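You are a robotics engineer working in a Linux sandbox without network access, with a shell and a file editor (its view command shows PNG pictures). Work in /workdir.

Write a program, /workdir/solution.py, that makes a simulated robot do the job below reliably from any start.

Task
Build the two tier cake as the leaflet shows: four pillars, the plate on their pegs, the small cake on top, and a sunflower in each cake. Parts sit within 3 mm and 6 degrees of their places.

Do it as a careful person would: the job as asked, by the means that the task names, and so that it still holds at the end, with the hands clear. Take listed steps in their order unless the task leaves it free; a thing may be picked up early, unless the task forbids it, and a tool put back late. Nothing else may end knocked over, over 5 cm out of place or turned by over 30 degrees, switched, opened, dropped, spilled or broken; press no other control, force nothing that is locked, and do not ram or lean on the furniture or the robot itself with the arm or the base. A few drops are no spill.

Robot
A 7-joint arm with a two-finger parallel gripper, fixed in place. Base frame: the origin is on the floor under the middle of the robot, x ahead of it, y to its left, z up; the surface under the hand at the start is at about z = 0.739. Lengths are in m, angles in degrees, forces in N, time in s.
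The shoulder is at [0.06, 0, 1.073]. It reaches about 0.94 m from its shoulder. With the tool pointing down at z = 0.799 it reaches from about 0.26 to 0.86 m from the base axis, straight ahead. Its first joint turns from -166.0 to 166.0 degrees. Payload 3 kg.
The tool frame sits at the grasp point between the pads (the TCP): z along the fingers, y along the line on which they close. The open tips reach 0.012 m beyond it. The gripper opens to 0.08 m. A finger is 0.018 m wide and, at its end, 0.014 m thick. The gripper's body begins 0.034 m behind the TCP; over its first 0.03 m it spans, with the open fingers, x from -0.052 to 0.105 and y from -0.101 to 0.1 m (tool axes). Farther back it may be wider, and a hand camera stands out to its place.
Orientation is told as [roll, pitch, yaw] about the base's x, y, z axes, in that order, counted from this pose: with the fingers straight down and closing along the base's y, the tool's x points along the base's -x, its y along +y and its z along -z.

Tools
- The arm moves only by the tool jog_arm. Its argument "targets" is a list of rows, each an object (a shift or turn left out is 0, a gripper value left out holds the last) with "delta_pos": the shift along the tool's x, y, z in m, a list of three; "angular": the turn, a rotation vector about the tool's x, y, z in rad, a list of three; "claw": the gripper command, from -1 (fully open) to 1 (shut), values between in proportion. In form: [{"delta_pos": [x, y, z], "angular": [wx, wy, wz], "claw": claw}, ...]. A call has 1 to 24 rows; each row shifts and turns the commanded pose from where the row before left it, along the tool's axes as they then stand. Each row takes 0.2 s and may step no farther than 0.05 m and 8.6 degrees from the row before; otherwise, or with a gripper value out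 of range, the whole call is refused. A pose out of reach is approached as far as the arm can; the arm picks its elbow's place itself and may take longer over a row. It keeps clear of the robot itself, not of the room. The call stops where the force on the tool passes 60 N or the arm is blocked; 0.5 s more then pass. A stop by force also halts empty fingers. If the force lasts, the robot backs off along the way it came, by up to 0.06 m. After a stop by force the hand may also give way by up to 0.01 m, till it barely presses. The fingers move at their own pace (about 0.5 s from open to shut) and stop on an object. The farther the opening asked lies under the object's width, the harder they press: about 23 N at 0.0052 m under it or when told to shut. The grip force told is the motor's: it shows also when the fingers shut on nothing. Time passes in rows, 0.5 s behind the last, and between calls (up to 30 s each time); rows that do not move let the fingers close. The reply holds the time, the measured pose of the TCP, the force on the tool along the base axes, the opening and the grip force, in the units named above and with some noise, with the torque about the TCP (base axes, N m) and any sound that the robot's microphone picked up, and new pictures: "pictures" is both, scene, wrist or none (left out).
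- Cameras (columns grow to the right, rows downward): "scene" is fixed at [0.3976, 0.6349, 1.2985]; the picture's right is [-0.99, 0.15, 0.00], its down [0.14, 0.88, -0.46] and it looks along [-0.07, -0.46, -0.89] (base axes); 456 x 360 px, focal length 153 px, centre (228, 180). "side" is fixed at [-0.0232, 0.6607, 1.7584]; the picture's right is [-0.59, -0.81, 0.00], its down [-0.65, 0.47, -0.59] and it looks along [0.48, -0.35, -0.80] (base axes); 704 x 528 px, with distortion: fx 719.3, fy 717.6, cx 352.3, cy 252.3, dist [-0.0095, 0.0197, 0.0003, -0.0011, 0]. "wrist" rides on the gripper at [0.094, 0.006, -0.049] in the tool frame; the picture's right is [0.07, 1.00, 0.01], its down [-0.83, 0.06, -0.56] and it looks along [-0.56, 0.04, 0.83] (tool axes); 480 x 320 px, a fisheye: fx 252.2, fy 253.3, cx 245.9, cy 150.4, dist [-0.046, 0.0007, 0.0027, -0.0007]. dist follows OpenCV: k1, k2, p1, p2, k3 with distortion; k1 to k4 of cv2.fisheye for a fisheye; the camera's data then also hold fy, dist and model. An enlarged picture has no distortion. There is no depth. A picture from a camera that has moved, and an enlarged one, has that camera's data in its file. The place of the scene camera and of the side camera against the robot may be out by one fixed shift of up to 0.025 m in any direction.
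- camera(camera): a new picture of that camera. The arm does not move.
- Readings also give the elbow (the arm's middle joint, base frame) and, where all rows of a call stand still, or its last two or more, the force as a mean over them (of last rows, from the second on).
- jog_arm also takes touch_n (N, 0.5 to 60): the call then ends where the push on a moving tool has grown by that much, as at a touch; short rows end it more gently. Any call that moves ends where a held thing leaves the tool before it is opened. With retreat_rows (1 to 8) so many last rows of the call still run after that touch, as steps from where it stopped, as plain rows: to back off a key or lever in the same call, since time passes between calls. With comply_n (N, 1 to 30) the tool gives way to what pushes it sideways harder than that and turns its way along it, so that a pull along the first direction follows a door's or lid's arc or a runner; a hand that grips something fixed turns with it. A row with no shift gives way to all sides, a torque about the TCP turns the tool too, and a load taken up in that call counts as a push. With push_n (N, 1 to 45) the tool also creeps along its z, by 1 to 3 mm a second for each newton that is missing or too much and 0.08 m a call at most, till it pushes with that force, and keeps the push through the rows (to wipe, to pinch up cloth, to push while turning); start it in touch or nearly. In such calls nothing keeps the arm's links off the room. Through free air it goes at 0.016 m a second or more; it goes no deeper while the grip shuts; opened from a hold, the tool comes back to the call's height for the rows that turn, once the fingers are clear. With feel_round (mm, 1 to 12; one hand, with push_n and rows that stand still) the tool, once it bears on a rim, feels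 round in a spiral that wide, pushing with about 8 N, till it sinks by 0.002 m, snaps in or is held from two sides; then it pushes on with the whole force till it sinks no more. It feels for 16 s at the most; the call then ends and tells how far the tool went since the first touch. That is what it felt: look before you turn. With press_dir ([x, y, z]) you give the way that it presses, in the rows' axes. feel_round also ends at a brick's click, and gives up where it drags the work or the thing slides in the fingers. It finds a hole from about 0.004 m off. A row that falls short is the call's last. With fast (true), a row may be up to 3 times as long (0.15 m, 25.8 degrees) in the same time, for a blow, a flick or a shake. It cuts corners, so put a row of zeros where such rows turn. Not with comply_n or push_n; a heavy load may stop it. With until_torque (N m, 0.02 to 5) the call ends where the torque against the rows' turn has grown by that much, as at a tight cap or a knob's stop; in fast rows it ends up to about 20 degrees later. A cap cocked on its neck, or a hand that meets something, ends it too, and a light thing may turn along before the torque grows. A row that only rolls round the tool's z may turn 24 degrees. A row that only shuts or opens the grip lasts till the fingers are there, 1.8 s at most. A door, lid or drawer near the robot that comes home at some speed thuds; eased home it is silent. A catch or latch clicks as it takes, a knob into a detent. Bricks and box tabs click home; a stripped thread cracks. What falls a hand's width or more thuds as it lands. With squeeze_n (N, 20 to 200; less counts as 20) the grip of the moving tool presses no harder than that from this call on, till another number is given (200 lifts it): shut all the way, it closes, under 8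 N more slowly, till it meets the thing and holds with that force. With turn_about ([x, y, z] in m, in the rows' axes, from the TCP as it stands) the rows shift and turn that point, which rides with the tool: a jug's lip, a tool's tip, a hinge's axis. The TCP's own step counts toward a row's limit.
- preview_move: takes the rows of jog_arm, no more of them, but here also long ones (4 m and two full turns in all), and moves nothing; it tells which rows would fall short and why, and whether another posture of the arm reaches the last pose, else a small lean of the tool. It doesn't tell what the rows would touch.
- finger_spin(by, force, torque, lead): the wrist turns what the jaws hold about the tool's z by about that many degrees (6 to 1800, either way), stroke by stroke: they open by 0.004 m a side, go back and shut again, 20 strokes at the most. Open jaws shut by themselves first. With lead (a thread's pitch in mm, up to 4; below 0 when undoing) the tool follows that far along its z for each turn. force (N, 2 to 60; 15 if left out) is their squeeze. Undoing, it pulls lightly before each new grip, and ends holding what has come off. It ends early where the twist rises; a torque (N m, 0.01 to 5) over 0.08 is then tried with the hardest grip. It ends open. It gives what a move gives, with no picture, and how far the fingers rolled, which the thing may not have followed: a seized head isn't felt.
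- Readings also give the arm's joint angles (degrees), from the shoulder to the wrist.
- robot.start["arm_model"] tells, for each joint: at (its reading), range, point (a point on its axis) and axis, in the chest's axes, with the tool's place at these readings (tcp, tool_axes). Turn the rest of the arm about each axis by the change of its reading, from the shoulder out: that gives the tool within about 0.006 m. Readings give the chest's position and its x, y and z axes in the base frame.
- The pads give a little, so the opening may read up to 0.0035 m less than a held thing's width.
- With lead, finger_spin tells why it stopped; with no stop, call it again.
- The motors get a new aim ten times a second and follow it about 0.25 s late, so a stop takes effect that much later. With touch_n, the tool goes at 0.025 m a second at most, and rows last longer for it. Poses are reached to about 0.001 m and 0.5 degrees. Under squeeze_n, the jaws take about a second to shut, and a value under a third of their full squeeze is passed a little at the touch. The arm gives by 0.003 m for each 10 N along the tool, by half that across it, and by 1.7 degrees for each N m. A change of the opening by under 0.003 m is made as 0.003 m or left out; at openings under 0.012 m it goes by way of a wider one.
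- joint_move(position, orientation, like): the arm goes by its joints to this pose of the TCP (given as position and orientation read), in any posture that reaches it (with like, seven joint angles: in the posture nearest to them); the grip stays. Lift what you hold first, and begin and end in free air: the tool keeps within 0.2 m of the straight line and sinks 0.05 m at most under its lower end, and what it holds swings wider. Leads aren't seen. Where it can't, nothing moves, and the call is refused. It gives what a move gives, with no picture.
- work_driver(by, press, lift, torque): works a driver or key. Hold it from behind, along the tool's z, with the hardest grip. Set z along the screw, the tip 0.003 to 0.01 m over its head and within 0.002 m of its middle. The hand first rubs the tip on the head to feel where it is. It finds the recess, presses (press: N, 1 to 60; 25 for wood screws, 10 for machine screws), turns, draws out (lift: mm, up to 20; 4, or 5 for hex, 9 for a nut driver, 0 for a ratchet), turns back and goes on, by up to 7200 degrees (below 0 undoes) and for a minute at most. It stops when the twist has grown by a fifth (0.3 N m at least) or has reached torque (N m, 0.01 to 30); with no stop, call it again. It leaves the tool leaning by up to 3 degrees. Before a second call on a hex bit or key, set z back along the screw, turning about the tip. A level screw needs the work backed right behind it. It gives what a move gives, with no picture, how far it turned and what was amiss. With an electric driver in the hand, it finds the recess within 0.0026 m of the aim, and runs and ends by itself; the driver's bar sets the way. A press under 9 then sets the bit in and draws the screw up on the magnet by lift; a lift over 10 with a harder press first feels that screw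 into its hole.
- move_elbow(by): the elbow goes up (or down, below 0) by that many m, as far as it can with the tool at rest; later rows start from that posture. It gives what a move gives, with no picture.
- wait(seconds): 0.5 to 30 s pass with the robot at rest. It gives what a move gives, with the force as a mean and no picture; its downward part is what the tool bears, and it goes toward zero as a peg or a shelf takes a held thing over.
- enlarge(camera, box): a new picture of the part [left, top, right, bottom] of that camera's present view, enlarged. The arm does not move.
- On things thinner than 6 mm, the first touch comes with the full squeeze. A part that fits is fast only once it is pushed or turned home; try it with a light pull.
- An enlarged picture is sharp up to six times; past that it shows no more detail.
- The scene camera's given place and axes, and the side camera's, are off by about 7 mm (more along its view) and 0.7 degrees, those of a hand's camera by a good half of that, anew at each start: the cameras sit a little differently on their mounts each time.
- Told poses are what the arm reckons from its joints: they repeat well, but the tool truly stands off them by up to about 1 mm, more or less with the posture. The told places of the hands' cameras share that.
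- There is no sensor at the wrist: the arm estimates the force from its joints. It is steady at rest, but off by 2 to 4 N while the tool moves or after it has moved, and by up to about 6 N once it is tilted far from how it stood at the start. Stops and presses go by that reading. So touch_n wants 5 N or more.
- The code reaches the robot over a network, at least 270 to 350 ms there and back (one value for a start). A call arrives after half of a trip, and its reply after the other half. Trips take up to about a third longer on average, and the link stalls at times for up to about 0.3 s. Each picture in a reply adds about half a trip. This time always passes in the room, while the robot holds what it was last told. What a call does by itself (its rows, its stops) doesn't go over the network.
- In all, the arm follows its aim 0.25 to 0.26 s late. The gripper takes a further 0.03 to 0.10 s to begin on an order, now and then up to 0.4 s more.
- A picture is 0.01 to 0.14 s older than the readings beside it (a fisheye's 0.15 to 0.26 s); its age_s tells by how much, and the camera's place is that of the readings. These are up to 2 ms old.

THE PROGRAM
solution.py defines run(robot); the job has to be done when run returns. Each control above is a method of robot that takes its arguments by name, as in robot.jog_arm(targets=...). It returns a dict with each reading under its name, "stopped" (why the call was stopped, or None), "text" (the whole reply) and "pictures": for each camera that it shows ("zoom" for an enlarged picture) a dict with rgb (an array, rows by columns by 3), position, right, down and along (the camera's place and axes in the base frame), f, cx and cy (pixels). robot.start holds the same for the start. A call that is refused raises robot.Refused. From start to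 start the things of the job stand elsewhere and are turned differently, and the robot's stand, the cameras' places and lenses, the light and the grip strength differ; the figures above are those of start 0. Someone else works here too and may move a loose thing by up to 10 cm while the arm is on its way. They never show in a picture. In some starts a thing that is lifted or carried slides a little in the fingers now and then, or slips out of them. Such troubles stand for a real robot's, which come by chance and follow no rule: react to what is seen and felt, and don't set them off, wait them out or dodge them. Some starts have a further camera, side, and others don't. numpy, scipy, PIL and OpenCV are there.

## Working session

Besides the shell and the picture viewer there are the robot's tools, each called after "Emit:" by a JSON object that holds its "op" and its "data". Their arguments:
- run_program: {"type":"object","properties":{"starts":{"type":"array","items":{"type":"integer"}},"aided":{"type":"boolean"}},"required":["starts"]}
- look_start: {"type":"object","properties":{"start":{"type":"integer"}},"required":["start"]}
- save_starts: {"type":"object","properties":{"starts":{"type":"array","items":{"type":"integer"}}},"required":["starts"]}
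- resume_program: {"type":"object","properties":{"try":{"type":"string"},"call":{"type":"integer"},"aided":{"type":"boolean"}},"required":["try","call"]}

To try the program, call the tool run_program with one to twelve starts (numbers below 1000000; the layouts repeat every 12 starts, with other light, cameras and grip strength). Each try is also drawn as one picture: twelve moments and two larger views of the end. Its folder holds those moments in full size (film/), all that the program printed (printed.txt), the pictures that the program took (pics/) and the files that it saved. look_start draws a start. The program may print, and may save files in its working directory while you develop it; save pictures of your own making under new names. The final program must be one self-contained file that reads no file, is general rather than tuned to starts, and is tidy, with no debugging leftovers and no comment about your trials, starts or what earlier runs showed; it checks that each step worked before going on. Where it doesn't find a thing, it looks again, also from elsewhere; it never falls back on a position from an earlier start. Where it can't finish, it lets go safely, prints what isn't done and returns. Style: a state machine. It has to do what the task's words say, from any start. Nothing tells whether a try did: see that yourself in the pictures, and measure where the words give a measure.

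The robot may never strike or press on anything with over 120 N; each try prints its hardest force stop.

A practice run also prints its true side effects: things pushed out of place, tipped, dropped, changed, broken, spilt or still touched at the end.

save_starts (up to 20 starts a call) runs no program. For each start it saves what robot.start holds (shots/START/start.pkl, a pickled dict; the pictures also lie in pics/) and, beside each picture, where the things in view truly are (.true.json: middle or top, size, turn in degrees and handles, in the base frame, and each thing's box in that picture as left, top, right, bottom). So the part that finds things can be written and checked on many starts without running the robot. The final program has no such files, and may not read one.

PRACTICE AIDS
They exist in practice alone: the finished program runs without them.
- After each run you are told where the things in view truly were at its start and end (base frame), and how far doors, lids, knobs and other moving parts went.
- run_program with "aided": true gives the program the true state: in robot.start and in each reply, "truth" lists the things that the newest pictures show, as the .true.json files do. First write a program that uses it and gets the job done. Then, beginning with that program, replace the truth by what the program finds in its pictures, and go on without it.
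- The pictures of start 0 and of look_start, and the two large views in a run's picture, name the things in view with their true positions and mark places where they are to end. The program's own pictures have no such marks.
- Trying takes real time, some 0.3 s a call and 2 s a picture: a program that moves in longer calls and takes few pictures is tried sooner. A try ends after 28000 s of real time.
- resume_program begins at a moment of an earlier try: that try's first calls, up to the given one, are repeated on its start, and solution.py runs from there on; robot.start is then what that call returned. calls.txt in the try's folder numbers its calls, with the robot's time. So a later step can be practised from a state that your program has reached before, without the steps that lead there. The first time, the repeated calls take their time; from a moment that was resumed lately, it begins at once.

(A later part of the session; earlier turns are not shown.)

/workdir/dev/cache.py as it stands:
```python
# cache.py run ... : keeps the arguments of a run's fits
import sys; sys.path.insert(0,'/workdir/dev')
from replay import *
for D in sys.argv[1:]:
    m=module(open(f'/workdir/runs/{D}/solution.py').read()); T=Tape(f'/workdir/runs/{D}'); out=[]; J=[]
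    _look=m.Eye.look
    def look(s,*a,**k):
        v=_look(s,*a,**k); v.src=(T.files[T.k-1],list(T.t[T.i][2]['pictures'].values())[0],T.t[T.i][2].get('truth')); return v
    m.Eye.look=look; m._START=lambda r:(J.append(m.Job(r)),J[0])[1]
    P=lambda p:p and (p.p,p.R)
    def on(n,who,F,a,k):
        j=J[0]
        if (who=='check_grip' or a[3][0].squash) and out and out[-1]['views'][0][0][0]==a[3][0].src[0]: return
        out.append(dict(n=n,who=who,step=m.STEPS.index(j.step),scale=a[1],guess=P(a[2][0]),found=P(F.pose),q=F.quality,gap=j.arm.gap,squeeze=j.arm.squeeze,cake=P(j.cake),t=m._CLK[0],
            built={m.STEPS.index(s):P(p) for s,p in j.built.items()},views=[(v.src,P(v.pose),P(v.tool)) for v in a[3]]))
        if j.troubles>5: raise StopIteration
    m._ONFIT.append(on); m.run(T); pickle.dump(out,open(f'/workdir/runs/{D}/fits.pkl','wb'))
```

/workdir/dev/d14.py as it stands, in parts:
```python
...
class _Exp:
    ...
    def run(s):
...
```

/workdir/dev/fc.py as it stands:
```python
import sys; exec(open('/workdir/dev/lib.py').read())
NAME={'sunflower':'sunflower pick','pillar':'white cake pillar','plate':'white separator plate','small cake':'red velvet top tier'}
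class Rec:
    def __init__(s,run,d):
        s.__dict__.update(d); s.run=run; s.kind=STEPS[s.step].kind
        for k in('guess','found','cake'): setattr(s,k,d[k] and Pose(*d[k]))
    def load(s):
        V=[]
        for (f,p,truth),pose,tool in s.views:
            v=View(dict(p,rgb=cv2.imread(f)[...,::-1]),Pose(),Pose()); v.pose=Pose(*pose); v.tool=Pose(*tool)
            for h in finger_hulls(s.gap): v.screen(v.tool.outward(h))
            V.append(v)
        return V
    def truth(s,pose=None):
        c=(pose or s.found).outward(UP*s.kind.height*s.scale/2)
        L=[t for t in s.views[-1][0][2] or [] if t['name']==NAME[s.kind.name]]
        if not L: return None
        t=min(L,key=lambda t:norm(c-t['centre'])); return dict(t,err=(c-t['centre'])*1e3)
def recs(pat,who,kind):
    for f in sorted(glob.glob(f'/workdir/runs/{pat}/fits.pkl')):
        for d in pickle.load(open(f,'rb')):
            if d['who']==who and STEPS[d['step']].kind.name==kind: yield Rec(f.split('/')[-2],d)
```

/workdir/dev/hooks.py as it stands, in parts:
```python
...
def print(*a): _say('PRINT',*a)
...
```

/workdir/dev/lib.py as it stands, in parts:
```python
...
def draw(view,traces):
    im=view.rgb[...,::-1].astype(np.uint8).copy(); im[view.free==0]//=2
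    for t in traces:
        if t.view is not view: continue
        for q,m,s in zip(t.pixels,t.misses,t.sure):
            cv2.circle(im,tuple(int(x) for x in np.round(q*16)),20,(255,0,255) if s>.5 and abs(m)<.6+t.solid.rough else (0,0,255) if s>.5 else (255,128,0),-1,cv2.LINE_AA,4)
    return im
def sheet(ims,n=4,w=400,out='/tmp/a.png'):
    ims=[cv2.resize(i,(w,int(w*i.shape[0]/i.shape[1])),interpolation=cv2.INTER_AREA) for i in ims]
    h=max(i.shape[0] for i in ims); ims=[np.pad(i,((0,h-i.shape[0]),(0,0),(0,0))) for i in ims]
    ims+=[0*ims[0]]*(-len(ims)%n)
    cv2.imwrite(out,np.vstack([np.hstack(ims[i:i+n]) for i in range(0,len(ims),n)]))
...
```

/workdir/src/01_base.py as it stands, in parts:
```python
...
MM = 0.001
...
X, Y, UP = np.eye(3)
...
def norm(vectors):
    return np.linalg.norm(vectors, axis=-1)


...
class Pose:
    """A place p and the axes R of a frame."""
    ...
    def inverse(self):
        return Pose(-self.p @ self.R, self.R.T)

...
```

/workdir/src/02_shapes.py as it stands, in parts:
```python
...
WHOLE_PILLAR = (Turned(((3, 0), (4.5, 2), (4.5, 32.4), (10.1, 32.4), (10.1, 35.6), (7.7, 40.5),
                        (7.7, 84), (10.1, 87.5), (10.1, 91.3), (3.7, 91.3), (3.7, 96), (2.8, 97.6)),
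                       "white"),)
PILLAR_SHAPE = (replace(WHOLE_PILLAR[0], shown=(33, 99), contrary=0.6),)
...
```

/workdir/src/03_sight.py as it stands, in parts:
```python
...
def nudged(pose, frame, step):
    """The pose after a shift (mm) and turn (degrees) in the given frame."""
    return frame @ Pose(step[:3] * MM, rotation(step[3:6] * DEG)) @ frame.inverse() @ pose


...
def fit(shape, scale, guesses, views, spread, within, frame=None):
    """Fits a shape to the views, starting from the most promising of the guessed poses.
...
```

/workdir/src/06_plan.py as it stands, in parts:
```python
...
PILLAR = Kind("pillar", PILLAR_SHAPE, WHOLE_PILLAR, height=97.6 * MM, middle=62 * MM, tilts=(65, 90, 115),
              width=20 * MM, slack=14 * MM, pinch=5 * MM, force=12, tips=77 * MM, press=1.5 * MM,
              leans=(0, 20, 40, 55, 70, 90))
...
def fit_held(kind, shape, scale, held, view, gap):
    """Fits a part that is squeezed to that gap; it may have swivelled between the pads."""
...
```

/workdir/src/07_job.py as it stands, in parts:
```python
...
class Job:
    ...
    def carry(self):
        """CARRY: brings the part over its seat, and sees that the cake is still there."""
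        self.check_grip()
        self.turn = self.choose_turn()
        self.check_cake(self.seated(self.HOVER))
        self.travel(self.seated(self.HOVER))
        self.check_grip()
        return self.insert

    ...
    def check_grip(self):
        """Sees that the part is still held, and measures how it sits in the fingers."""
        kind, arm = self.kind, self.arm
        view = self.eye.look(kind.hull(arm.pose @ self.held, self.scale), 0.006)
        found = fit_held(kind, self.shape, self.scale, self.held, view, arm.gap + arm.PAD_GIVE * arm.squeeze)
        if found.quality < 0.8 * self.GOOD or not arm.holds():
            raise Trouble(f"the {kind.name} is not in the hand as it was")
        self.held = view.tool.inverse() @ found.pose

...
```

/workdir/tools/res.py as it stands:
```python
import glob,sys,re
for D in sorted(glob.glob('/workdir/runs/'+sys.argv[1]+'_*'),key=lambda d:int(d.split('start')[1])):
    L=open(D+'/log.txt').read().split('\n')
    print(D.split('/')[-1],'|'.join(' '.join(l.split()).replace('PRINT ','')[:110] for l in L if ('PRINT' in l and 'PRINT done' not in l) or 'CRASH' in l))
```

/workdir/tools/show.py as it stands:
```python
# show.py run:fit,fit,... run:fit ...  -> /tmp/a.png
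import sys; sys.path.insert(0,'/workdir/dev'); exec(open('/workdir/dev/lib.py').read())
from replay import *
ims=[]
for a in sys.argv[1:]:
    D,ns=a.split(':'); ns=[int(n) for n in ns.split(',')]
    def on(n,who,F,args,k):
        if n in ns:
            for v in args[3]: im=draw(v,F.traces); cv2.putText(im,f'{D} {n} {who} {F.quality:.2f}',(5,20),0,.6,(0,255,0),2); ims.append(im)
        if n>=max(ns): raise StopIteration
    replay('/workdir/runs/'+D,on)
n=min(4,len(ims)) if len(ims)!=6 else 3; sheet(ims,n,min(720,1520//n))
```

Emit:
{"op": "run_program", "data": {"starts": [69,65,74,85,86,82,60,73], "aided": true}}

```text
start 69: the program ran to its end; ended at 108 s after 46 calls; force stops 0; side effects: none; picture: runs/043_start69/film.png
truly, at the start (base frame, m): large lemon ring cake middle [0.595, 0.14, 0.784], turned -98.0 degrees; white cake pillar middle [0.393, 0.366, 0.79], turned -67.0 degrees; white cake pillar middle [0.443, 0.359, 0.79], turned -132.0 degrees; white cake pillar middle [0.494, 0.351, 0.79], turned 30.0 degrees; white cake pillar middle [0.544, 0.344, 0.79], turned -17.0 degrees; sunflower pick middle [0.376, 0.477, 0.762], turned -104.0 degrees; white separator plate middle [0.636, -0.138, 0.755], turned -81.0 degrees; red velvet top tier middle [0.446, -0.283, 0.794], turned -56.0 degrees; sunflower pick middle [0.695, 0.58, 0.762], turned -8.0 degrees; pillar block middle [0.468, 0.355, 0.756], turned -98.0 degrees
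truly, at the end (base frame, m): large lemon ring cake middle [0.595, 0.14, 0.784], turned -98.0 degrees; white cake pillar middle [0.393, 0.366, 0.79], turned -67.0 degrees; white cake pillar middle [0.443, 0.359, 0.79], turned -132.0 degrees; white cake pillar middle [0.494, 0.351, 0.79], turned 31.0 degrees; white cake pillar middle [0.544, 0.344, 0.79], turned -17.0 degrees; sunflower pick middle [0.435, 0.449, 0.762], turned 147.0 degrees; white separator plate middle [0.636, -0.138, 0.755], turned -81.0 degrees; red velvet top tier middle [0.446, -0.283, 0.794], turned -56.0 degrees; sunflower pick middle [0.695, 0.58, 0.762], turned -8.0 degrees; pillar block middle [0.468, 0.355, 0.756], turned -98.0 degrees; flower block middle [0.571, 0.465, 0.756], turned -80.0 degrees

start 65: the program ran to its end; ended at 211 s after 72 calls; force stops 0; side effects: tc flower0 is still touched; picture: runs/043_start65/film.png
truly, at the start (base frame, m): large lemon ring cake middle [0.56, 0.161, 0.785], turned -82.0 degrees; white cake pillar middle [0.422, 0.411, 0.792], turned -175.0 degrees; white cake pillar middle [0.47, 0.39, 0.792], turned 141.0 degrees; white cake pillar middle [0.518, 0.369, 0.792], turned -17.0 degrees; white cake pillar middle [0.566, 0.348, 0.792], turned 94.0 degrees; sunflower pick middle [0.484, 0.63, 0.763], turned -163.0 degrees; white separator plate middle [0.608, -0.203, 0.756], turned 174.0 degrees; red velvet top tier middle [0.374, -0.219, 0.795], turned -65.0 degrees; sunflower pick middle [0.686, 0.495, 0.763], turned 14.0 degrees; pillar block middle [0.494, 0.38, 0.757], turned -114.0 degrees; flower block middle [0.524, 0.537, 0.757], turned -71.0 degrees
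truly, at the end (base frame, m): large lemon ring cake middle [0.56, 0.161, 0.785], turned -82.0 degrees; white cake pillar middle [0.422, 0.411, 0.792], turned -175.0 degrees; white cake pillar middle [0.47, 0.39, 0.792], turned 141.0 degrees; white cake pillar middle [0.518, 0.369, 0.792], turned -17.0 degrees; white cake pillar middle [0.566, 0.348, 0.792], turned 94.0 degrees; sunflower pick middle [0.484, 0.63, 0.812], turned -169.0 degrees; white separator plate middle [0.608, -0.203, 0.756], turned 174.0 degrees; red velvet top tier middle [0.374, -0.219, 0.795], turned -65.0 degrees; sunflower pick middle [0.686, 0.495, 0.763], turned 14.0 degrees; flower block middle [0.524, 0.537, 0.757], turned -71.0 degrees; pillar block middle [0.494, 0.38, 0.757], turned -114.0 degrees

start 74: the program ran to its end; ended at 207 s after 73 calls; force stops 0; side effects: tc flower0 is still touched; picture: runs/043_start74/film.png
truly, at the start (base frame, m): large lemon ring cake middle [0.326, 0.396, 0.785], turned -67.0 degrees; white cake pillar middle [0.163, 0.547, 0.792], turned 34.0 degrees; white cake pillar middle [0.21, 0.573, 0.792], turned -147.0 degrees; white cake pillar middle [0.256, 0.6, 0.792], turned -168.0 degrees; white cake pillar middle [0.303, 0.626, 0.792], turned 162.0 degrees; sunflower pick middle [-0.034, 0.696, 0.762], turned 100.0 degrees; white separator plate middle [0.664, 0.132, 0.755], turned -113.0 degrees; red velvet top tier middle [0.47, 0.007, 0.793], turned -146.0 degrees; sunflower pick middle [0.07, 0.779, 0.762], turned 13.0 degrees; pillar block middle [0.233, 0.587, 0.755], turned -60.0 degrees; flower block middle [0.095, 0.652, 0.755], turned -52.0 degrees
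truly, at the end (base frame, m): large lemon ring cake middle [0.326, 0.396, 0.785], turned -67.0 degrees; white cake pillar middle [0.163, 0.547, 0.792], turned 34.0 degrees; white cake pillar middle [0.21, 0.573, 0.792], turned -147.0 degrees; white cake pillar middle [0.256, 0.6, 0.792], turned -168.0 degrees; white cake pillar middle [0.303, 0.626, 0.792], turned 162.0 degrees; sunflower pick middle [-0.034, 0.696, 0.809], turned 112.0 degrees; white separator plate middle [0.664, 0.132, 0.755], turned -113.0 degrees; red velvet top tier middle [0.47, 0.007, 0.793], turned -146.0 degrees; sunflower pick middle [0.07, 0.779, 0.762], turned 13.0 degrees; flower block middle [0.095, 0.652, 0.755], turned -52.0 degrees; pillar block middle [0.233, 0.587, 0.755], turned -60.0 degrees

start 85: the program ran to its end; ended at 47 s after 22 calls; force stops 0; side effects: tc flower0 was dropped, not set down; picture: runs/043_start85/film.png
truly, at the start (base frame, m): large lemon ring cake middle [0.258, 0.486, 0.792], turned -120.0 degrees; white cake pillar middle [0.016, 0.559, 0.799], turned 161.0 degrees; white cake pillar middle [0.043, 0.603, 0.799], turned -120.0 degrees; white cake pillar middle [0.071, 0.647, 0.799], turned 130.0 degrees; white cake pillar middle [0.098, 0.691, 0.799], turned 61.0 degrees; sunflower pick middle [-0.081, 0.785, 0.771], turned 35.0 degrees; white separator plate middle [0.593, 0.377, 0.764], turned -36.0 degrees; red velvet top tier middle [0.416, 0.163, 0.801], turned 147.0 degrees; sunflower pick middle [0.218, 0.854, 0.771], turned 47.0 degrees; pillar block middle [0.057, 0.625, 0.764], turned -32.0 degrees; flower block middle [0.022, 0.752, 0.764], turned -30.0 degrees
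truly, at the end (base frame, m): large lemon ring cake middle [0.258, 0.486, 0.792], turned -120.0 degrees; white cake pillar middle [0.016, 0.559, 0.799], turned 161.0 degrees; white cake pillar middle [0.043, 0.603, 0.799], turned -120.0 degrees; white cake pillar middle [0.071, 0.647, 0.799], turned 130.0 degrees; white cake pillar middle [0.098, 0.691, 0.799], turned 61.0 degrees; sunflower pick middle [0.19, 0.66, 0.765], turned -19.0 degrees; white separator plate middle [0.593, 0.377, 0.764], turned -36.0 degrees; red velvet top tier middle [0.416, 0.163, 0.801], turned 147.0 degrees; sunflower pick middle [0.218, 0.854, 0.771], turned 47.0 degrees; pillar block middle [0.057, 0.625, 0.764], turned -32.0 degrees; flower block middle [0.022, 0.752, 0.764], turned -30.0 degrees

start 86: the program ran to its end; ended at 40 s after 23 calls; force stops 0; side effects: none; picture: runs/043_start86/film.png
truly, at the start (base frame, m): large lemon ring cake middle [0.326, 0.396, 0.785], turned -67.0 degrees; white cake pillar middle [0.163, 0.547, 0.792], turned 34.0 degrees; white cake pillar middle [0.21, 0.573, 0.792], turned -147.0 degrees; white cake pillar middle [0.256, 0.6, 0.792], turned -168.0 degrees; white cake pillar middle [0.303, 0.626, 0.792], turned 162.0 degrees; sunflower pick middle [-0.034, 0.696, 0.762], turned 100.0 degrees; white separator plate middle [0.664, 0.132, 0.755], turned -113.0 degrees; red velvet top tier middle [0.47, 0.007, 0.793], turned -146.0 degrees; sunflower pick middle [0.07, 0.779, 0.762], turned 13.0 degrees; pillar block middle [0.233, 0.587, 0.755], turned -60.0 degrees; leaflet middle [0.716, 0.464, 0.867], turned -51.0 degrees
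truly, at the end (base frame, m): large lemon ring cake middle [0.326, 0.396, 0.785], turned -67.0 degrees; white cake pillar middle [0.163, 0.547, 0.792], turned 34.0 degrees; white cake pillar middle [0.21, 0.573, 0.792], turned -147.0 degrees; white cake pillar middle [0.256, 0.6, 0.792], turned -168.0 degrees; white cake pillar middle [0.303, 0.626, 0.792], turned 162.0 degrees; sunflower pick middle [-0.018, 0.678, 0.756], turned 111.0 degrees; white separator plate middle [0.664, 0.132, 0.755], turned -113.0 degrees; red velvet top tier middle [0.47, 0.007, 0.793], turned -146.0 degrees; sunflower pick middle [0.07, 0.779, 0.762], turned 13.0 degrees; flower block middle [0.095, 0.652, 0.755], turned -52.0 degrees; pillar block middle [0.233, 0.587, 0.755], turned -60.0 degrees

start 82: the program ran to its end; ended at 220 s after 75 calls; force stops 0; side effects: tc flower0 was dropped, not set down; picture: runs/043_start82/film.png
truly, at the start (base frame, m): large lemon ring cake middle [0.577, 0.217, 0.786], turned -110.0 degrees; white cake pillar middle [0.467, 0.437, 0.793], turned 42.0 degrees; white cake pillar middle [0.52, 0.439, 0.793], turned 103.0 degrees; white cake pillar middle [0.573, 0.441, 0.793], turned 85.0 degrees; white cake pillar middle [0.627, 0.443, 0.793], turned -151.0 degrees; sunflower pick middle [0.481, 0.674, 0.764], turned 177.0 degrees; white separator plate middle [0.608, -0.085, 0.757], turned 100.0 degrees; red velvet top tier middle [0.42, -0.134, 0.794], turned 103.0 degrees; sunflower pick middle [0.692, 0.633, 0.764], turned 162.0 degrees; flower block middle [0.519, 0.571, 0.757], turned -59.0 degrees; pillar block middle [0.547, 0.44, 0.757], turned -88.0 degrees
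truly, at the end (base frame, m): large lemon ring cake middle [0.577, 0.217, 0.786], turned -110.0 degrees; white cake pillar middle [0.467, 0.437, 0.793], turned 42.0 degrees; white cake pillar middle [0.52, 0.439, 0.793], turned 103.0 degrees; white cake pillar middle [0.573, 0.441, 0.793], turned 85.0 degrees; white cake pillar middle [0.627, 0.443, 0.793], turned -151.0 degrees; sunflower pick middle [0.527, 0.491, 0.757], turned 107.0 degrees; white separator plate middle [0.608, -0.085, 0.757], turned 100.0 degrees; red velvet top tier middle [0.42, -0.134, 0.794], turned 103.0 degrees; sunflower pick middle [0.692, 0.633, 0.764], turned 162.0 degrees; pillar block middle [0.547, 0.44, 0.757], turned -88.0 degrees; flower block middle [0.519, 0.571, 0.757], turned -59.0 degrees

start 60: the program ran to its end; ended at 33 s after 18 calls; force stops 0; side effects: none; picture: runs/043_start60/film.png
truly, at the start (base frame, m): large lemon ring cake middle [0.454, 0.202, 0.789], turned -96.0 degrees; white cake pillar middle [0.306, 0.417, 0.796], turned 109.0 degrees; white cake pillar middle [0.358, 0.433, 0.796], turned -37.0 degrees; white cake pillar middle [0.41, 0.448, 0.796], turned -4.0 degrees; white cake pillar middle [0.462, 0.464, 0.796], turned 155.0 degrees; sunflower pick middle [0.585, 0.542, 0.766], turned 171.0 degrees; white separator plate middle [0.575, -0.087, 0.759], turned -82.0 degrees; red velvet top tier middle [0.386, -0.138, 0.797], turned 104.0 degrees; sunflower pick middle [0.571, 0.72, 0.766], turned -130.0 degrees; pillar block middle [0.384, 0.441, 0.759], turned -73.0 degrees; flower block middle [0.447, 0.612, 0.759], turned -89.0 degrees
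truly, at the end (base frame, m): large lemon ring cake middle [0.454, 0.202, 0.789], turned -96.0 degrees; white cake pillar middle [0.306, 0.417, 0.796], turned 109.0 degrees; white cake pillar middle [0.358, 0.433, 0.796], turned -37.0 degrees; white cake pillar middle [0.41, 0.448, 0.796], turned -4.0 degrees; white cake pillar middle [0.462, 0.464, 0.796], turned 155.0 degrees; sunflower pick middle [0.651, 0.603, 0.766], turned 53.0 degrees; white separator plate middle [0.575, -0.087, 0.759], turned -82.0 degrees; red velvet top tier middle [0.386, -0.138, 0.797], turned 104.0 degrees; sunflower pick middle [0.571, 0.72, 0.766], turned -130.0 degrees; flower block middle [0.447, 0.612, 0.759], turned -89.0 degrees; pillar block middle [0.384, 0.441, 0.759], turned -73.0 degrees

start 73: the program ran to its end; ended at 235 s after 76 calls; force stops 0; side effects: none; picture: runs/043_start73/film.png
truly, at the start (base frame, m): large lemon ring cake middle [0.258, 0.486, 0.792], turned -120.0 degrees; white cake pillar middle [0.016, 0.559, 0.799], turned 161.0 degrees; white cake pillar middle [0.043, 0.603, 0.799], turned -120.0 degrees; white cake pillar middle [0.071, 0.647, 0.799], turned 130.0 degrees; white cake pillar middle [0.098, 0.691, 0.799], turned 61.0 degrees; sunflower pick middle [-0.081, 0.785, 0.771], turned 35.0 degrees; white separator plate middle [0.593, 0.377, 0.764], turned -36.0 degrees; red velvet top tier middle [0.416, 0.163, 0.801], turned 147.0 degrees; sunflower pick middle [0.218, 0.854, 0.771], turned 47.0 degrees; pillar block middle [0.057, 0.625, 0.764], turned -32.0 degrees; flower block middle [0.022, 0.752, 0.764], turned -30.0 degrees
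truly, at the end (base frame, m): large lemon ring cake middle [0.258, 0.486, 0.792], turned -120.0 degrees; white cake pillar middle [0.016, 0.559, 0.799], turned 161.0 degrees; white cake pillar middle [0.043, 0.603, 0.799], turned -120.0 degrees; white cake pillar middle [0.071, 0.647, 0.799], turned 130.0 degrees; white cake pillar middle [0.098, 0.691, 0.799], turned 61.0 degrees; sunflower pick middle [-0.061, 0.852, 0.771], turned -136.0 degrees; white separator plate middle [0.593, 0.377, 0.764], turned -36.0 degrees; red velvet top tier middle [0.416, 0.163, 0.801], turned 147.0 degrees; sunflower pick middle [0.218, 0.854, 0.771], turned 47.0 degrees; flower block middle [0.022, 0.752, 0.764], turned -30.0 degrees; pillar block middle [0.057, 0.625, 0.764], turned -32.0 degrees
```

```bash
cd /workdir && for d in runs/043_*; do echo $d $(grep -h "EXP\|CRASH" $d/log.txt | sed -E 's/^ *[0-9.]+ EXP//; s/-0\//0\//g' | tr '\n' '|'); done
```

```text
runs/043_start60 F0.0 51/0 tilt 180|
runs/043_start65 F13.9 0/14 -1/14 0/13 -1/13 3/13 3/13 2/14 3/13 3/14 3/13 2/14 2/13 2/14 2/14 2/14 3/13 3/13 2/13 2/14 3/14 2/14 tilt 0|
runs/043_start69 F13.9 1/14 0/14 0/13 -1/13 2/13 1/12 1/13 5/13 6/12 5/12 182/0 tilt 180|
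runs/043_start73 F34.1 50/34 171/34 52/34 172/34 48/34 173/34 52/34 171/34 49/34 172/33 50/34 171/34 51/35 173/34 50/34 171/34 50/35 171/34 49/34 171/34 50/34 tilt 180|
runs/043_start74 F15.7 0/15 3/19 3/20 5/19 6/19 6/19 5/19 6/19 5/19 5/19 6/19 6/20 5/19 5/19 5/19 6/20 5/19 5/20 6/19 6/19 6/19 tilt 4|
runs/043_start82 F15.6 0/16 -1/16 -1/14 0/14 0/14 1/15 1/14 0/15 0/15 0/15 1/14 0/14 0/14 0/14 0/14 3/14 4/14 4/14 4/14 185/0 tilt 47|
runs/043_start85 F16.0 0/16 0/15 178/0 tilt 47|
runs/043_start86 F19.7 0/16 171/0 tilt 47|
```

```bash
cd /workdir && grep -n "fit[0-9]* \(inspect\|pick\)\|SPOTS sunfl" runs/040_start69/log.txt | sed -n 5,11p | cut -c1-200; ls runs/043_start60/film | tail -4; python tools/show.py 040_start69:18,19
```

```text
136: 251.7   SPOTS sunflower [[515, 331, 874], [510, 288, 724], [504, 273, 756], [693, 579, 738]]
145: 272.2   fit14 inspect q 0.23 p [525.6  301.01 901.76] tilt [-23.54 -16.53] hd -0.9 17.1:0.00/168 40.7:0.40/237 moved [ 10.39 -29.36  27.8 ]
146: 272.2   fit15 inspect q 0.08 p [521.43 293.35 908.33] tilt [-26.17 -15.61] hd -0.5 17.1:0.00/169 40.25:0.10/229 38.85:0.12/240 moved [-4.17 -7.66  6.58]
148: 272.2   fit34 inspect q 0.29 p [487.37 298.72 893.55] tilt [-73.19  21.6 ] hd 1.3 17.1:0.02/172 40.7:0.47/250 moved [-27.85 -47.62  16.34]
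149: 272.2   fit35 inspect q 0.14 p [486.21 296.53 894.72] tilt [-72.35  20.17] hd 23.5 17.1:0.04/179 40.25:0.21/132 38.85:0.19/132 moved [-1.16 -2.19  1.18]
155: 283.4   fit54 inspect q 0.39 p [514.29 286.75 731.28] tilt [ -6.73 -10.35] hd 0.0 17.1:0.16/165 40.7:0.53/250 moved [ 4.29 -1.25  6.8 ]
156: 283.4   fit55 inspect q 0.20 p [512.55 288.11 731.89] tilt [ -4.16 -10.67] hd 29.5 17.1:0.18/164 40.25:0.17/264 38.85:0.23/264 moved [-1.74  1.35  0.61]
08_26s.png
09_32s.png
10_32s.png
11_33s.png
```

View /tmp/a.png

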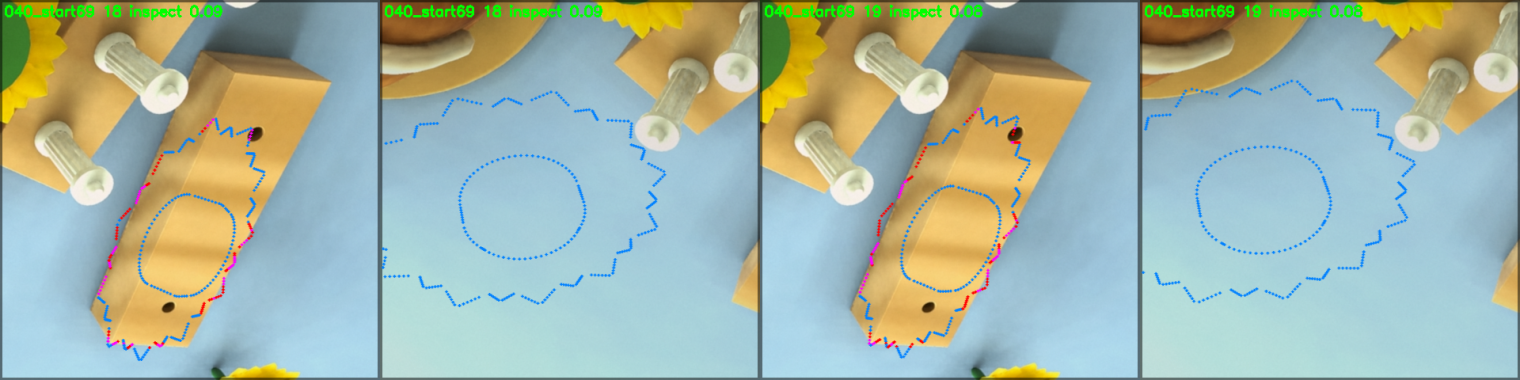

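```bash
cd /workdir && grep -n "fit[0-9]* \(inspect\|pick\)\|dented" runs/040_start69/log.txt | sed -n 12,19p | cut -c1-200; python tools/show.py 040_start69:75; python - <<'E'
import cv2,numpy as np
a=cv2.imread('/tmp/a.png'); b=cv2.imread('/workdir/runs/043_start60/film.png')[600:,640:]; c=cv2.imread('/workdir/runs/042_start82/film.png')[600:,640:]
d=np.hstack([b,c]); d=cv2.resize(d,(a.shape[1],int(d.shape[0]*a.shape[1]/d.shape[1]))); cv2.imwrite('/tmp/a.png',np.vstack([a,d]))
E
```

```text
157: 283.4   dented q 0.20 p [512.55 288.11 731.89] tilt [ -4.16 -10.67] hd 29.5 17.1:0.18/164 40.25:0.17/264 38.85:0.23/264
158: 283.4   fit74 inspect q 0.60 p [512.76 310.1  724.67] tilt [30.21 -2.41] hd 0.1 17.1:0.00/164 40.7:0.98/250 moved [ 2.76  6.13 -3.05]
159: 283.4   fit75 inspect q 0.69 p [512.59 310.27 723.98] tilt [30.45 -1.61] hd 11.4 17.1:0.00/165 40.25:0.84/264 38.85:0.95/264 moved [-0.17  0.17 -0.69]
160: 283.4   dented q 0.69 p [512.59 310.27 723.98] tilt [30.45 -1.61] hd 11.4 17.1:0.00/165 40.25:0.84/264 38.85:0.95/264
166: 295.6   fit94 pick q 0.67 p [512.56 310.42 723.99] tilt [30.47 -1.61] hd 11.4 17.1:0.14/85 40.25:0.74/132 38.85:0.90/132 moved [-0.03  0.16  0.01]
167: 295.6   dented q 0.67 p [512.56 310.42 723.99] tilt [30.47 -1.61] hd 11.4 17.1:0.14/85 40.25:0.74/132 38.85:0.90/132
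217: 395.3   fit115 inspect q 0.13 p [530.22 296.94 887.65] tilt [-45.23 -33.76] hd -1.7 17.1:0.03/173 40.7:0.19/250 moved [ 15.   -33.44  13.69]
218: 395.3   fit116 inspect q 0.06 p [526.05 295.14 885.75] tilt [-41.16 -31.57] hd -3.0 17.1:0.05/173 40.25:0.02/156 38.85:0.10/160 moved [-4.16 -1.8  -1.9 ]
```

View /tmp/a.png

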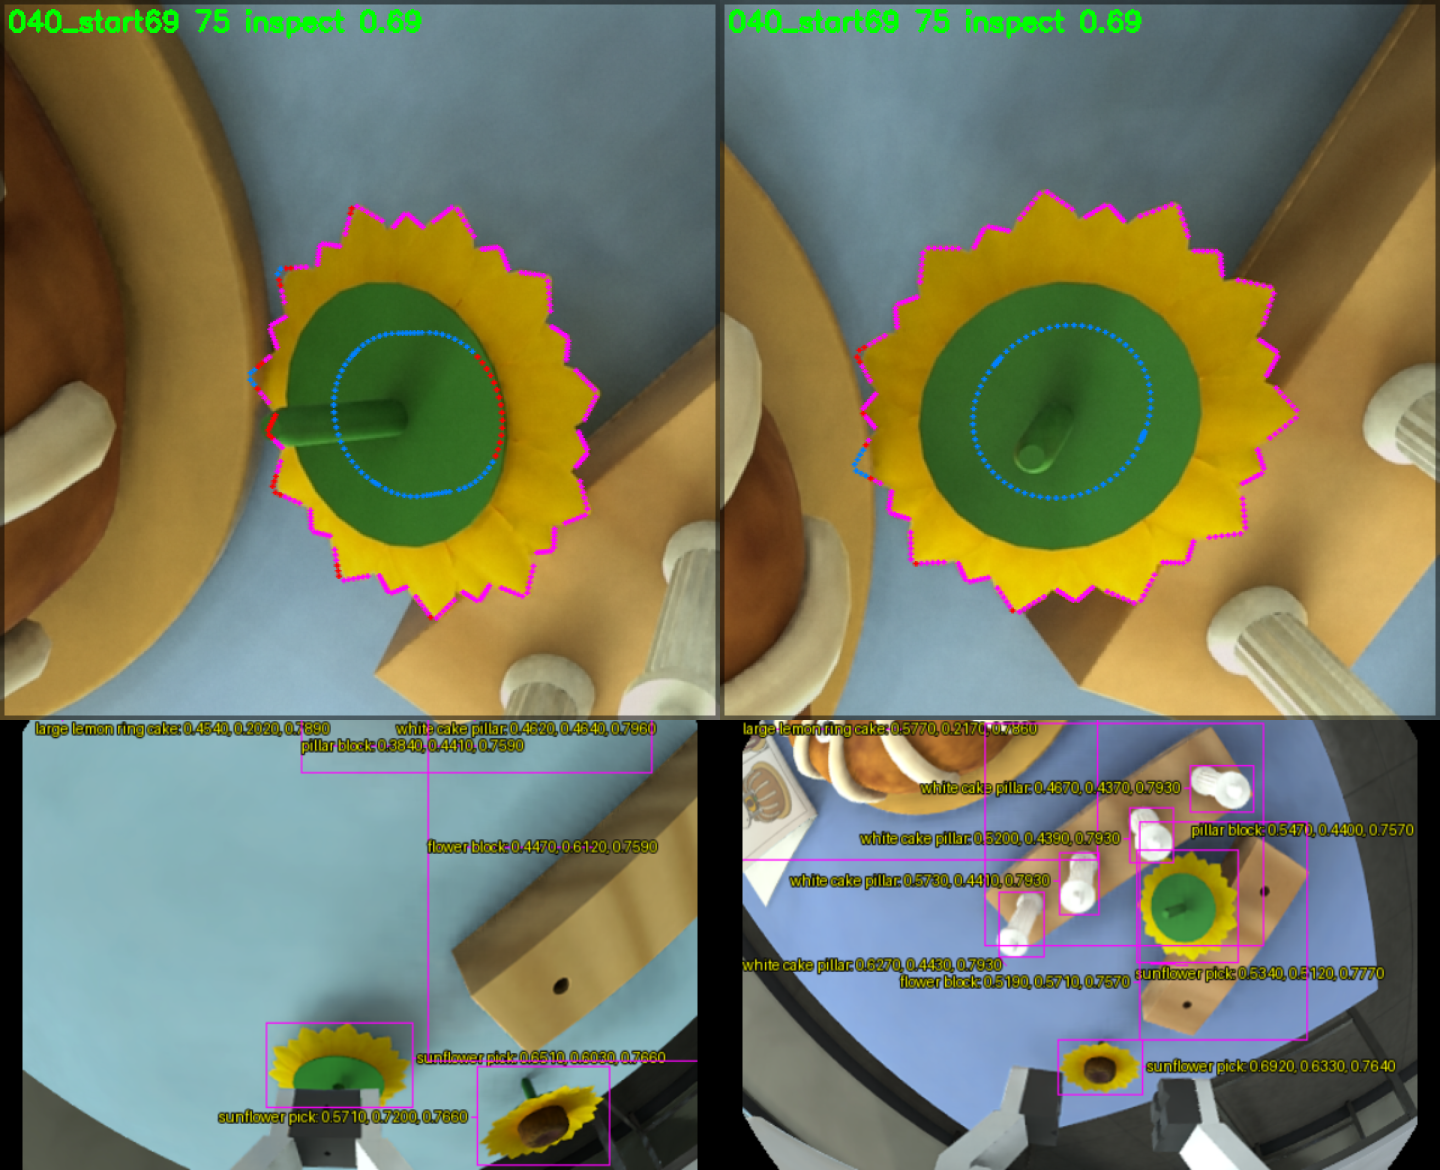

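```bash
cd /workdir && (python tools/res.py 032; python tools/res.py 037) | sed -E 's/the arm was stopped: stopped in row [0-9]+: the //g; s/left the tool[^|]*/LEFT/g; s/is not in the hand as it was/NOTHELD/g; s/[0-9]+\.[0-9] //g; s/force on the tool[^|]*/FORCE/g' | cut -c1-330; for r in 040_start69 040_start76 040_start73 040_start84 040_start85 040_start74 040_start78 040_start80 040_start81 040_start83 040_start86 040_start87; do echo $r; done | xargs -P2 -n1 timeout 280 python dev/cache.py; ls runs/040_*/fits.pkl | wc -l
```

```text
032_start60 the cake is built
032_start61 verify: the small cake does not sit in its place|find: no small cake is in sight|find: no small cake is in sight|find: no small cake is in sight|find: no small cake is in sight|find: no small cake is in sight|find: no small cake is in sight|find: no small cake is in sight|find: no small cake is in sight|not done: sma
032_start62 the cake is built
032_start63 the cake is built
032_start64 carry: the sunflower NOTHELD|carry: the sunflower NOTHELD|the cake is built
032_start65 carry: held thing LEFT|the top of the large cake does not show as it should|carry: the sunflower NOTHELD|the top of the large cake does not show as it should|insert: the pillar NOTHELD|find: no pillar is in sight|the cake is built
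032_start66 the cake is built
032_start67 pick: the fingers did not meet the sunflower|the top of the large cake does not show as it should|pick: the sunflower is out of reach|the top of the large cake does not show as it should|pick: the sunflower is out of reach|the top of the large cake does not show as it should|pick: the sunflower is out of reach|the to
032_start68 the cake is built
032_start69 pick: held thing LEFT|insert: the small cake NOTHELD|the top of the large cake does not show as it should|find: no small cake is in sight|the top of the large cake does not show as it should|find: no small cake is in sight|the top of the large cake does not show as it should|find: no small cake is in sight|the top of
032_start70 the cake is built
032_start71 the cake is built
037_start61 insert: the sunflower NOTHELD|insert: the sunflower NOTHELD|the cake is built
037_start69 carry: held thing LEFT|find: no small cake is in sight|find: no small cake is in sight|find: no small cake is in sight|find: no small cake is in sight|find: no small cake is in sight|find: no small cake is in sight|find: no small cake is in sight|find: no small cake is in sight|not done: small cake on the plate, sunf
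037_start72 the cake is built
037_start73 carry: held thing LEFT|find: no small cake is in sight|find: no small cake is in sight|find: no small cake is in sight|find: no small cake is in sight|find: no small cake is in sight|find: no small cake is in sight|find: no small cake is in sight|find: no small cake is in sight|not done: small cake on the plate, sunf
037_start74 the cake is built
037_start75 pick: held thing LEFT|the cake is built
037_start76 verify: the small cake does not sit in its place|find: no small cake is in sight|the top of the large cake does not show as it should|find: no small cake is in sight|the top of the large cake does not show as it should|find: no small cake is in sight|find: no small cake is in sight|find: no small cake is in sight|fin
037_start77 the cake is built
037_start78 verify: the small cake does not sit in its place|verify: the small cake does not sit in its place|verify: the small cake does not sit in its place|verify: the small cake does not sit in its place|verify: the small cake does not sit in its place|verify: the small cake does not sit in its place|verify: the small cake d
037_start79 the cake is built
037_start80 pick: held thing LEFT|pick: held thing LEFT|carry: the small cake NOTHELD|pick: held thing LEFT|pick: the small cake is no longer where it was|pick: the small cake is no longer where it was|pick: the small cake is no longer where it was|pick: the small cake is no longer where it was|pick: the small cake is no longer 
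037_start82 carry: the small cake NOTHELD|carry: held thing LEFT|the cake is built
12
```

```bash
cd /workdir && cat dev/lib.py | head -30; cat > dev/e22.py <<'E'
exec(open('/workdir/dev/fc.py').read())
W=WHOLE_PILLAR[0]
SH={'old':PILLAR_SHAPE,'whole':(replace(W,contrary=0.6),),'collar':(replace(W,contrary=0.6,shown=(20,99)),)}
out={k:[] for k in SH}; last=None
for r in recs(sys.argv[1],'check_grip','pillar'):
    v=r.load()[0]
    if last is None or last.run!=r.run or last.step!=r.step or r.t-last.t>40: i=0; h0=v.tool.inverse()@r.guess; first={}
    else: i+=1
    last=r
    if i>3: continue
    for k,s in SH.items():
        F=fit_held(PILLAR,s,r.scale,h0,v,0); h=v.tool.inverse()@F.pose
        if i==0: first[k]=h
        out[k].append((i,F.quality,*((h.p-(first[k] if i else h0).p)*1e3),int(r.run[:3]),int(r.run.split('start')[1]),r.n))
pickle.dump(out,open('/tmp/e22.pkl','wb'))
for k,o in out.items():
    o=np.array(o)
    for i in range(4):
        a=o[o[:,0]==i]; print(k,i,len(a),'q %.2f min %.2f'%(a[:,1].mean(),a[:,1].min()),'med',np.median(a[:,2:5],0).round(2),'p90',np.percentile(abs(a[:,2:5]),90,axis=0).round(2),'max',abs(a[:,2:5]).max(0).round(2),'worst',[(*map(int,x[5:]),round(float(x[2]),1)) for x in a[np.argsort(-abs(a[:,2]))[:3]]])
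E
time python dev/e22.py '0[34]*'
```

```text
import glob, pickle, sys, time, os
for _f in sorted(glob.glob('/workdir/src/*.py')): exec(compile(open(_f).read(),_f,'exec'))
np.set_printoptions(precision=2,suppress=True,linewidth=200)
def load(f,mount=Pose()):
    p=pickle.load(open(f,'rb')); v=View(p,mount,Pose()); v.tool=Pose(p['tool_p'],p['tool_R']); v.truth=p.get('truth'); return v
def draw(view,traces):
    im=view.rgb[...,::-1].astype(np.uint8).copy(); im[view.free==0]//=2
    for t in traces:
        if t.view is not view: continue
        for q,m,s in zip(t.pixels,t.misses,t.sure):
            cv2.circle(im,tuple(int(x) for x in np.round(q*16)),20,(255,0,255) if s>.5 and abs(m)<.6+t.solid.rough else (0,0,255) if s>.5 else (255,128,0),-1,cv2.LINE_AA,4)
    return im
def sheet(ims,n=4,w=400,out='/tmp/a.png'):
    ims=[cv2.resize(i,(w,int(w*i.shape[0]/i.shape[1])),interpolation=cv2.INTER_AREA) for i in ims]
    h=max(i.shape[0] for i in ims); ims=[np.pad(i,((0,h-i.shape[0]),(0,0),(0,0))) for i in ims]
    ims+=[0*ims[0]]*(-len(ims)%n)
    cv2.imwrite(out,np.vstack([np.hstack(ims[i:i+n]) for i in range(0,len(ims),n)]))
def report(F):
    d={}
    for t in F.traces: d.setdefault(t.solid.profile[0],[]).append(t)
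    return f"q {F.quality:.2f} p {F.pose.p*1e3} tilt {swing(UP,F.pose.axis)[:2]/DEG} hd {F.pose.heading/DEG:.1f} "+' '.join(f"{k}:{agreement(v):.2f}/{np.median(np.concatenate([t.misses[t.sure>.5] for t in v]+[[0]])):.2f}" for k,v in d.items())
def tune(F,S):
    d={}
    for t in F.traces: d.setdefault(t.solid.profile,[]).append(t)
    for prof,ts in d.items():
        A=[];b=[]
        pr=np.array(prof,float)
        for t in ts:
            fr=F.pose@Pose(t.solid.at.p*S,t.solid.at.R); k=t.sure>.6
            P=fr.inward(t.points[k])/S*1e3; N=t.normals[k]@fr.R; r=norm(P[:,:2]); nr=(N[:,:2]*P[:,:2]).sum(1)/r
old 0 140 q 0.82 min 0.65 med [-0.75  0.14 -0.06] p90 [1.29 1.07 0.46] max [2.62 1.49 0.82] worst [(37, 69, 66, -2.6), (32, 69, 70, -2.6), (37, 69, 56, -2.4)]
old 1 140 q 0.73 min 0.43 med [-0.03 -0.03  0.02] p90 [0.86 0.39 0.86] max [5.65 1.59 2.44] worst [(40, 84, 48, -5.6), (32, 63, 62, 4.7), (40, 87, 58, 2.8)]
old 2 140 q 0.75 min 0.51 med [-0.03 -0.01  0.05] p90 [0.81 0.33 0.56] max [3.6  1.8  2.23] worst [(40, 85, 97, 3.6), (37, 77, 69, 3.2), (40, 86, 39, 1.8)]
old 3 140 q 0.79 min 0.60 med [-0.69 -0.05 -0.48] p90 [2.25 0.77 1.3 ] max [9.69 1.55 2.62] worst [(40, 76, 60, 9.7), (32, 70, 64, 3.7), (40, 73, 70, -3.4)]
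whole 0 140 q 0.85 min 0.73 med [-0.34  0.14  0.02] p90 [0.71 1.07 0.46] max [1.83 1.47 0.84] worst [(37, 69, 66, -1.8), (32, 69, 70, -1.7), (37, 79, 36, -0.9)]
whole 1 140 q 0.74 min 0.56 med [ 0.05 -0.02  0.04] p90 [0.57 0.3  0.4 ] max [1.58 1.3  2.44] worst [(40, 87, 58, 1.6), (32, 65, 72, -1.5), (37, 69, 68, 1.4)]
whole 2 140 q 0.72 min 0.57 med [ 0.09 -0.01  0.05] p90 [0.62 0.45 0.44] max [3.24 1.73 2.21] worst [(40, 85, 97, 3.2), (40, 84, 39, 2.4), (40, 84, 62, 2.0)]
whole 3 140 q 0.58 min 0.42 med [-0.7  -0.1  -0.53] p90 [3.23 0.81 1.25] max [10.56  1.62  2.67] worst [(40, 76, 60, 10.6), (37, 69, 60, -6.1), (40, 83, 60, -6.1)]
collar 0 140 q 0.81 min 0.65 med [ 0.09  0.13 -0.02] p90 [0.9  1.06 0.51] max [1.92 1.52 0.88] worst [(32, 69, 70, -1.9), (37, 69, 66, -1.8), (40, 84, 36, 1.5)]
collar 1 140 q 0.73 min 0.53 med [ 0.   -0.01  0.04] p90 [0.58 0.33 0.58] max [4.34 1.33 2.42] worst [(32, 63, 62, 4.3), (32, 71, 72, -2.4), (40, 87, 58, 2.3)]
collar 2 140 q 0.74 min 0.50 med [-0.07  0.01  0.05] p90 [0.71 0.38 0.53] max [2.98 1.86 2.17] worst [(37, 77, 69, 3.0), (40, 86, 39, 2.9), (32, 65, 85, 2.6)]
collar 3 140 q 0.72 min 0.55 med [-1.15 -0.1  -0.51] p90 [2.96 0.75 1.29] max [10.27  1.56  2.65] worst [(40, 76, 60, 10.3), (40, 83, 60, -6.6), (32, 71, 64, -4.5)]
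real	0m43.628s
user	0m43.418s
sys	0m0.224s
```

```bash
cd /workdir && cat > dev/e23.py <<'E'
exec(open('/workdir/dev/fc.py').read())
W=(replace(WHOLE_PILLAR[0],contrary=0.6),)
out=[]; last=None; ims=[]
for r in recs(sys.argv[1],'check_grip','pillar'):
    v=r.load()[0]
    if last is None or last.run!=r.run or last.step!=r.step or r.t-last.t>40: i=0; h0=v.tool.inverse()@r.guess
    else: i+=1
    last=r
    if i>3: continue
    F=fit_held(PILLAR,W,r.scale,h0,v,0); h=v.tool.inverse()@F.pose
    if i==0: h0=h; continue
    G=fit(W,r.scale,[v.tool@h0],[v],[.01]*6,0)
    d=(h.p-h0.p)*1e3
    # what a true swivel of 2 degrees would score
    H=fit(W,r.scale,[nudged(F.pose,v.tool@Pose(8*MM*UP),np.r_[0,0,0,0,2*(-1)**r.n,0])],[v],[.01]*6,0)
    out.append((i,G.error-F.error,H.error-F.error,*d))
    if i<3 and (norm(d)>1.3): print(r.run,r.n,i,d,'err %.3f stay %.3f q %.2f %.2f'%(F.error,G.error,F.quality,G.quality))
    if i<3 and abs(d[0])>1.9: ims.append(draw(v,F.traces))
o=np.array(out); a=o[o[:,0]<3]; print(np.percentile(a[:,1],[10,50,90,97]).round(3)*100,np.percentile(a[:,2],[3,10,50,90]).round(3)*100)
sheet(ims[:3],3,500)
E
time python dev/e23.py '0[34]*'
```

```text
032_start63 62 1 [-1.18 -0.28  1.18] err 0.321 stay 0.332 q 0.66 0.64
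032_start65 62 1 [ 0.56 -0.92  1.61] err 0.383 stay 0.558 q 0.68 0.21
032_start65 63 2 [ 0.44 -0.99  1.65] err 0.394 stay 0.537 q 0.69 0.25
032_start65 72 1 [-1.53  0.25  1.64] err 0.390 stay 0.379 q 0.68 0.64
032_start69 52 1 [-0.35 -1.29  0.35] err 0.298 stay 0.478 q 0.82 0.44
032_start69 53 2 [ 1.41 -1.42 -0.5 ] err 0.320 stay 0.493 q 0.66 0.38
032_start69 62 1 [-0.06 -0.42  1.57] err 0.258 stay 0.372 q 0.78 0.52
032_start69 63 2 [ 0.03 -0.43  1.49] err 0.255 stay 0.355 q 0.77 0.54
032_start69 72 1 [ 1.22  0.05 -0.89] err 0.327 stay 0.400 q 0.73 0.53
032_start69 73 2 [ 1.75 -0.13 -0.98] err 0.303 stay 0.390 q 0.76 0.56
032_start71 53 2 [ 0.19 -1.73  0.07] err 0.303 stay 0.483 q 0.67 0.30
037_start69 68 1 [ 1.43 -0.03 -0.82] err 0.316 stay 0.393 q 0.74 0.50
037_start69 69 2 [ 1.31 -0.22 -0.83] err 0.315 stay 0.382 q 0.71 0.59
037_start72 38 1 [-0.23 -0.75  1.46] err 0.210 stay 0.430 q 0.82 0.50
037_start72 39 2 [-0.33 -0.71  1.49] err 0.241 stay 0.444 q 0.78 0.46
037_start76 38 1 [0.42 0.48 1.31] err 0.251 stay 0.440 q 0.74 0.44
037_start76 39 2 [-0.04  0.53  1.34] err 0.272 stay 0.418 q 0.76 0.47
037_start76 68 1 [0.   0.08 1.5 ] err 0.228 stay 0.380 q 0.82 0.62
037_start76 69 2 [ 0.22 -0.15  1.49] err 0.240 stay 0.363 q 0.77 0.60
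037_start77 68 1 [-0.2   0.09  1.47] err 0.240 stay 0.391 q 0.84 0.56
037_start77 69 2 [1.39 0.18 0.07] err 0.293 stay 0.354 q 0.75 0.65
040_start84 39 2 [ 2.31 -0.23 -0.32] err 0.363 stay 0.372 q 0.75 0.77
040_start84 62 2 [ 1.95 -0.02 -0.79] err 0.250 stay 0.284 q 0.78 0.71
040_start85 97 2 [ 3.23 -0.23 -1.61] err 0.303 stay 0.309 q 0.64 0.63
040_start86 38 1 [0.36 0.29 1.5 ] err 0.229 stay 0.420 q 0.79 0.47
040_start86 39 2 [0.12 0.4  1.52] err 0.294 stay 0.407 q 0.69 0.49
040_start87 58 1 [ 1.58 -0.93  0.26] err 0.321 stay 0.473 q 0.68 0.47
040_start87 59 2 [ 0.79 -0.95  1.05] err 0.290 stay 0.507 q 0.71 0.43
040_start87 68 1 [-0.08 -0.68  2.43] err 0.294 stay 0.426 q 0.71 0.43
040_start87 69 2 [-0.14 -0.67  2.25] err 0.278 stay 0.393 q 0.74 0.49
[-0.7  0.5  6.  16.5] [ 2.3  4.2  8.  10.7]
real	0m35.219s
user	0m34.726s
sys	0m0.503s
```

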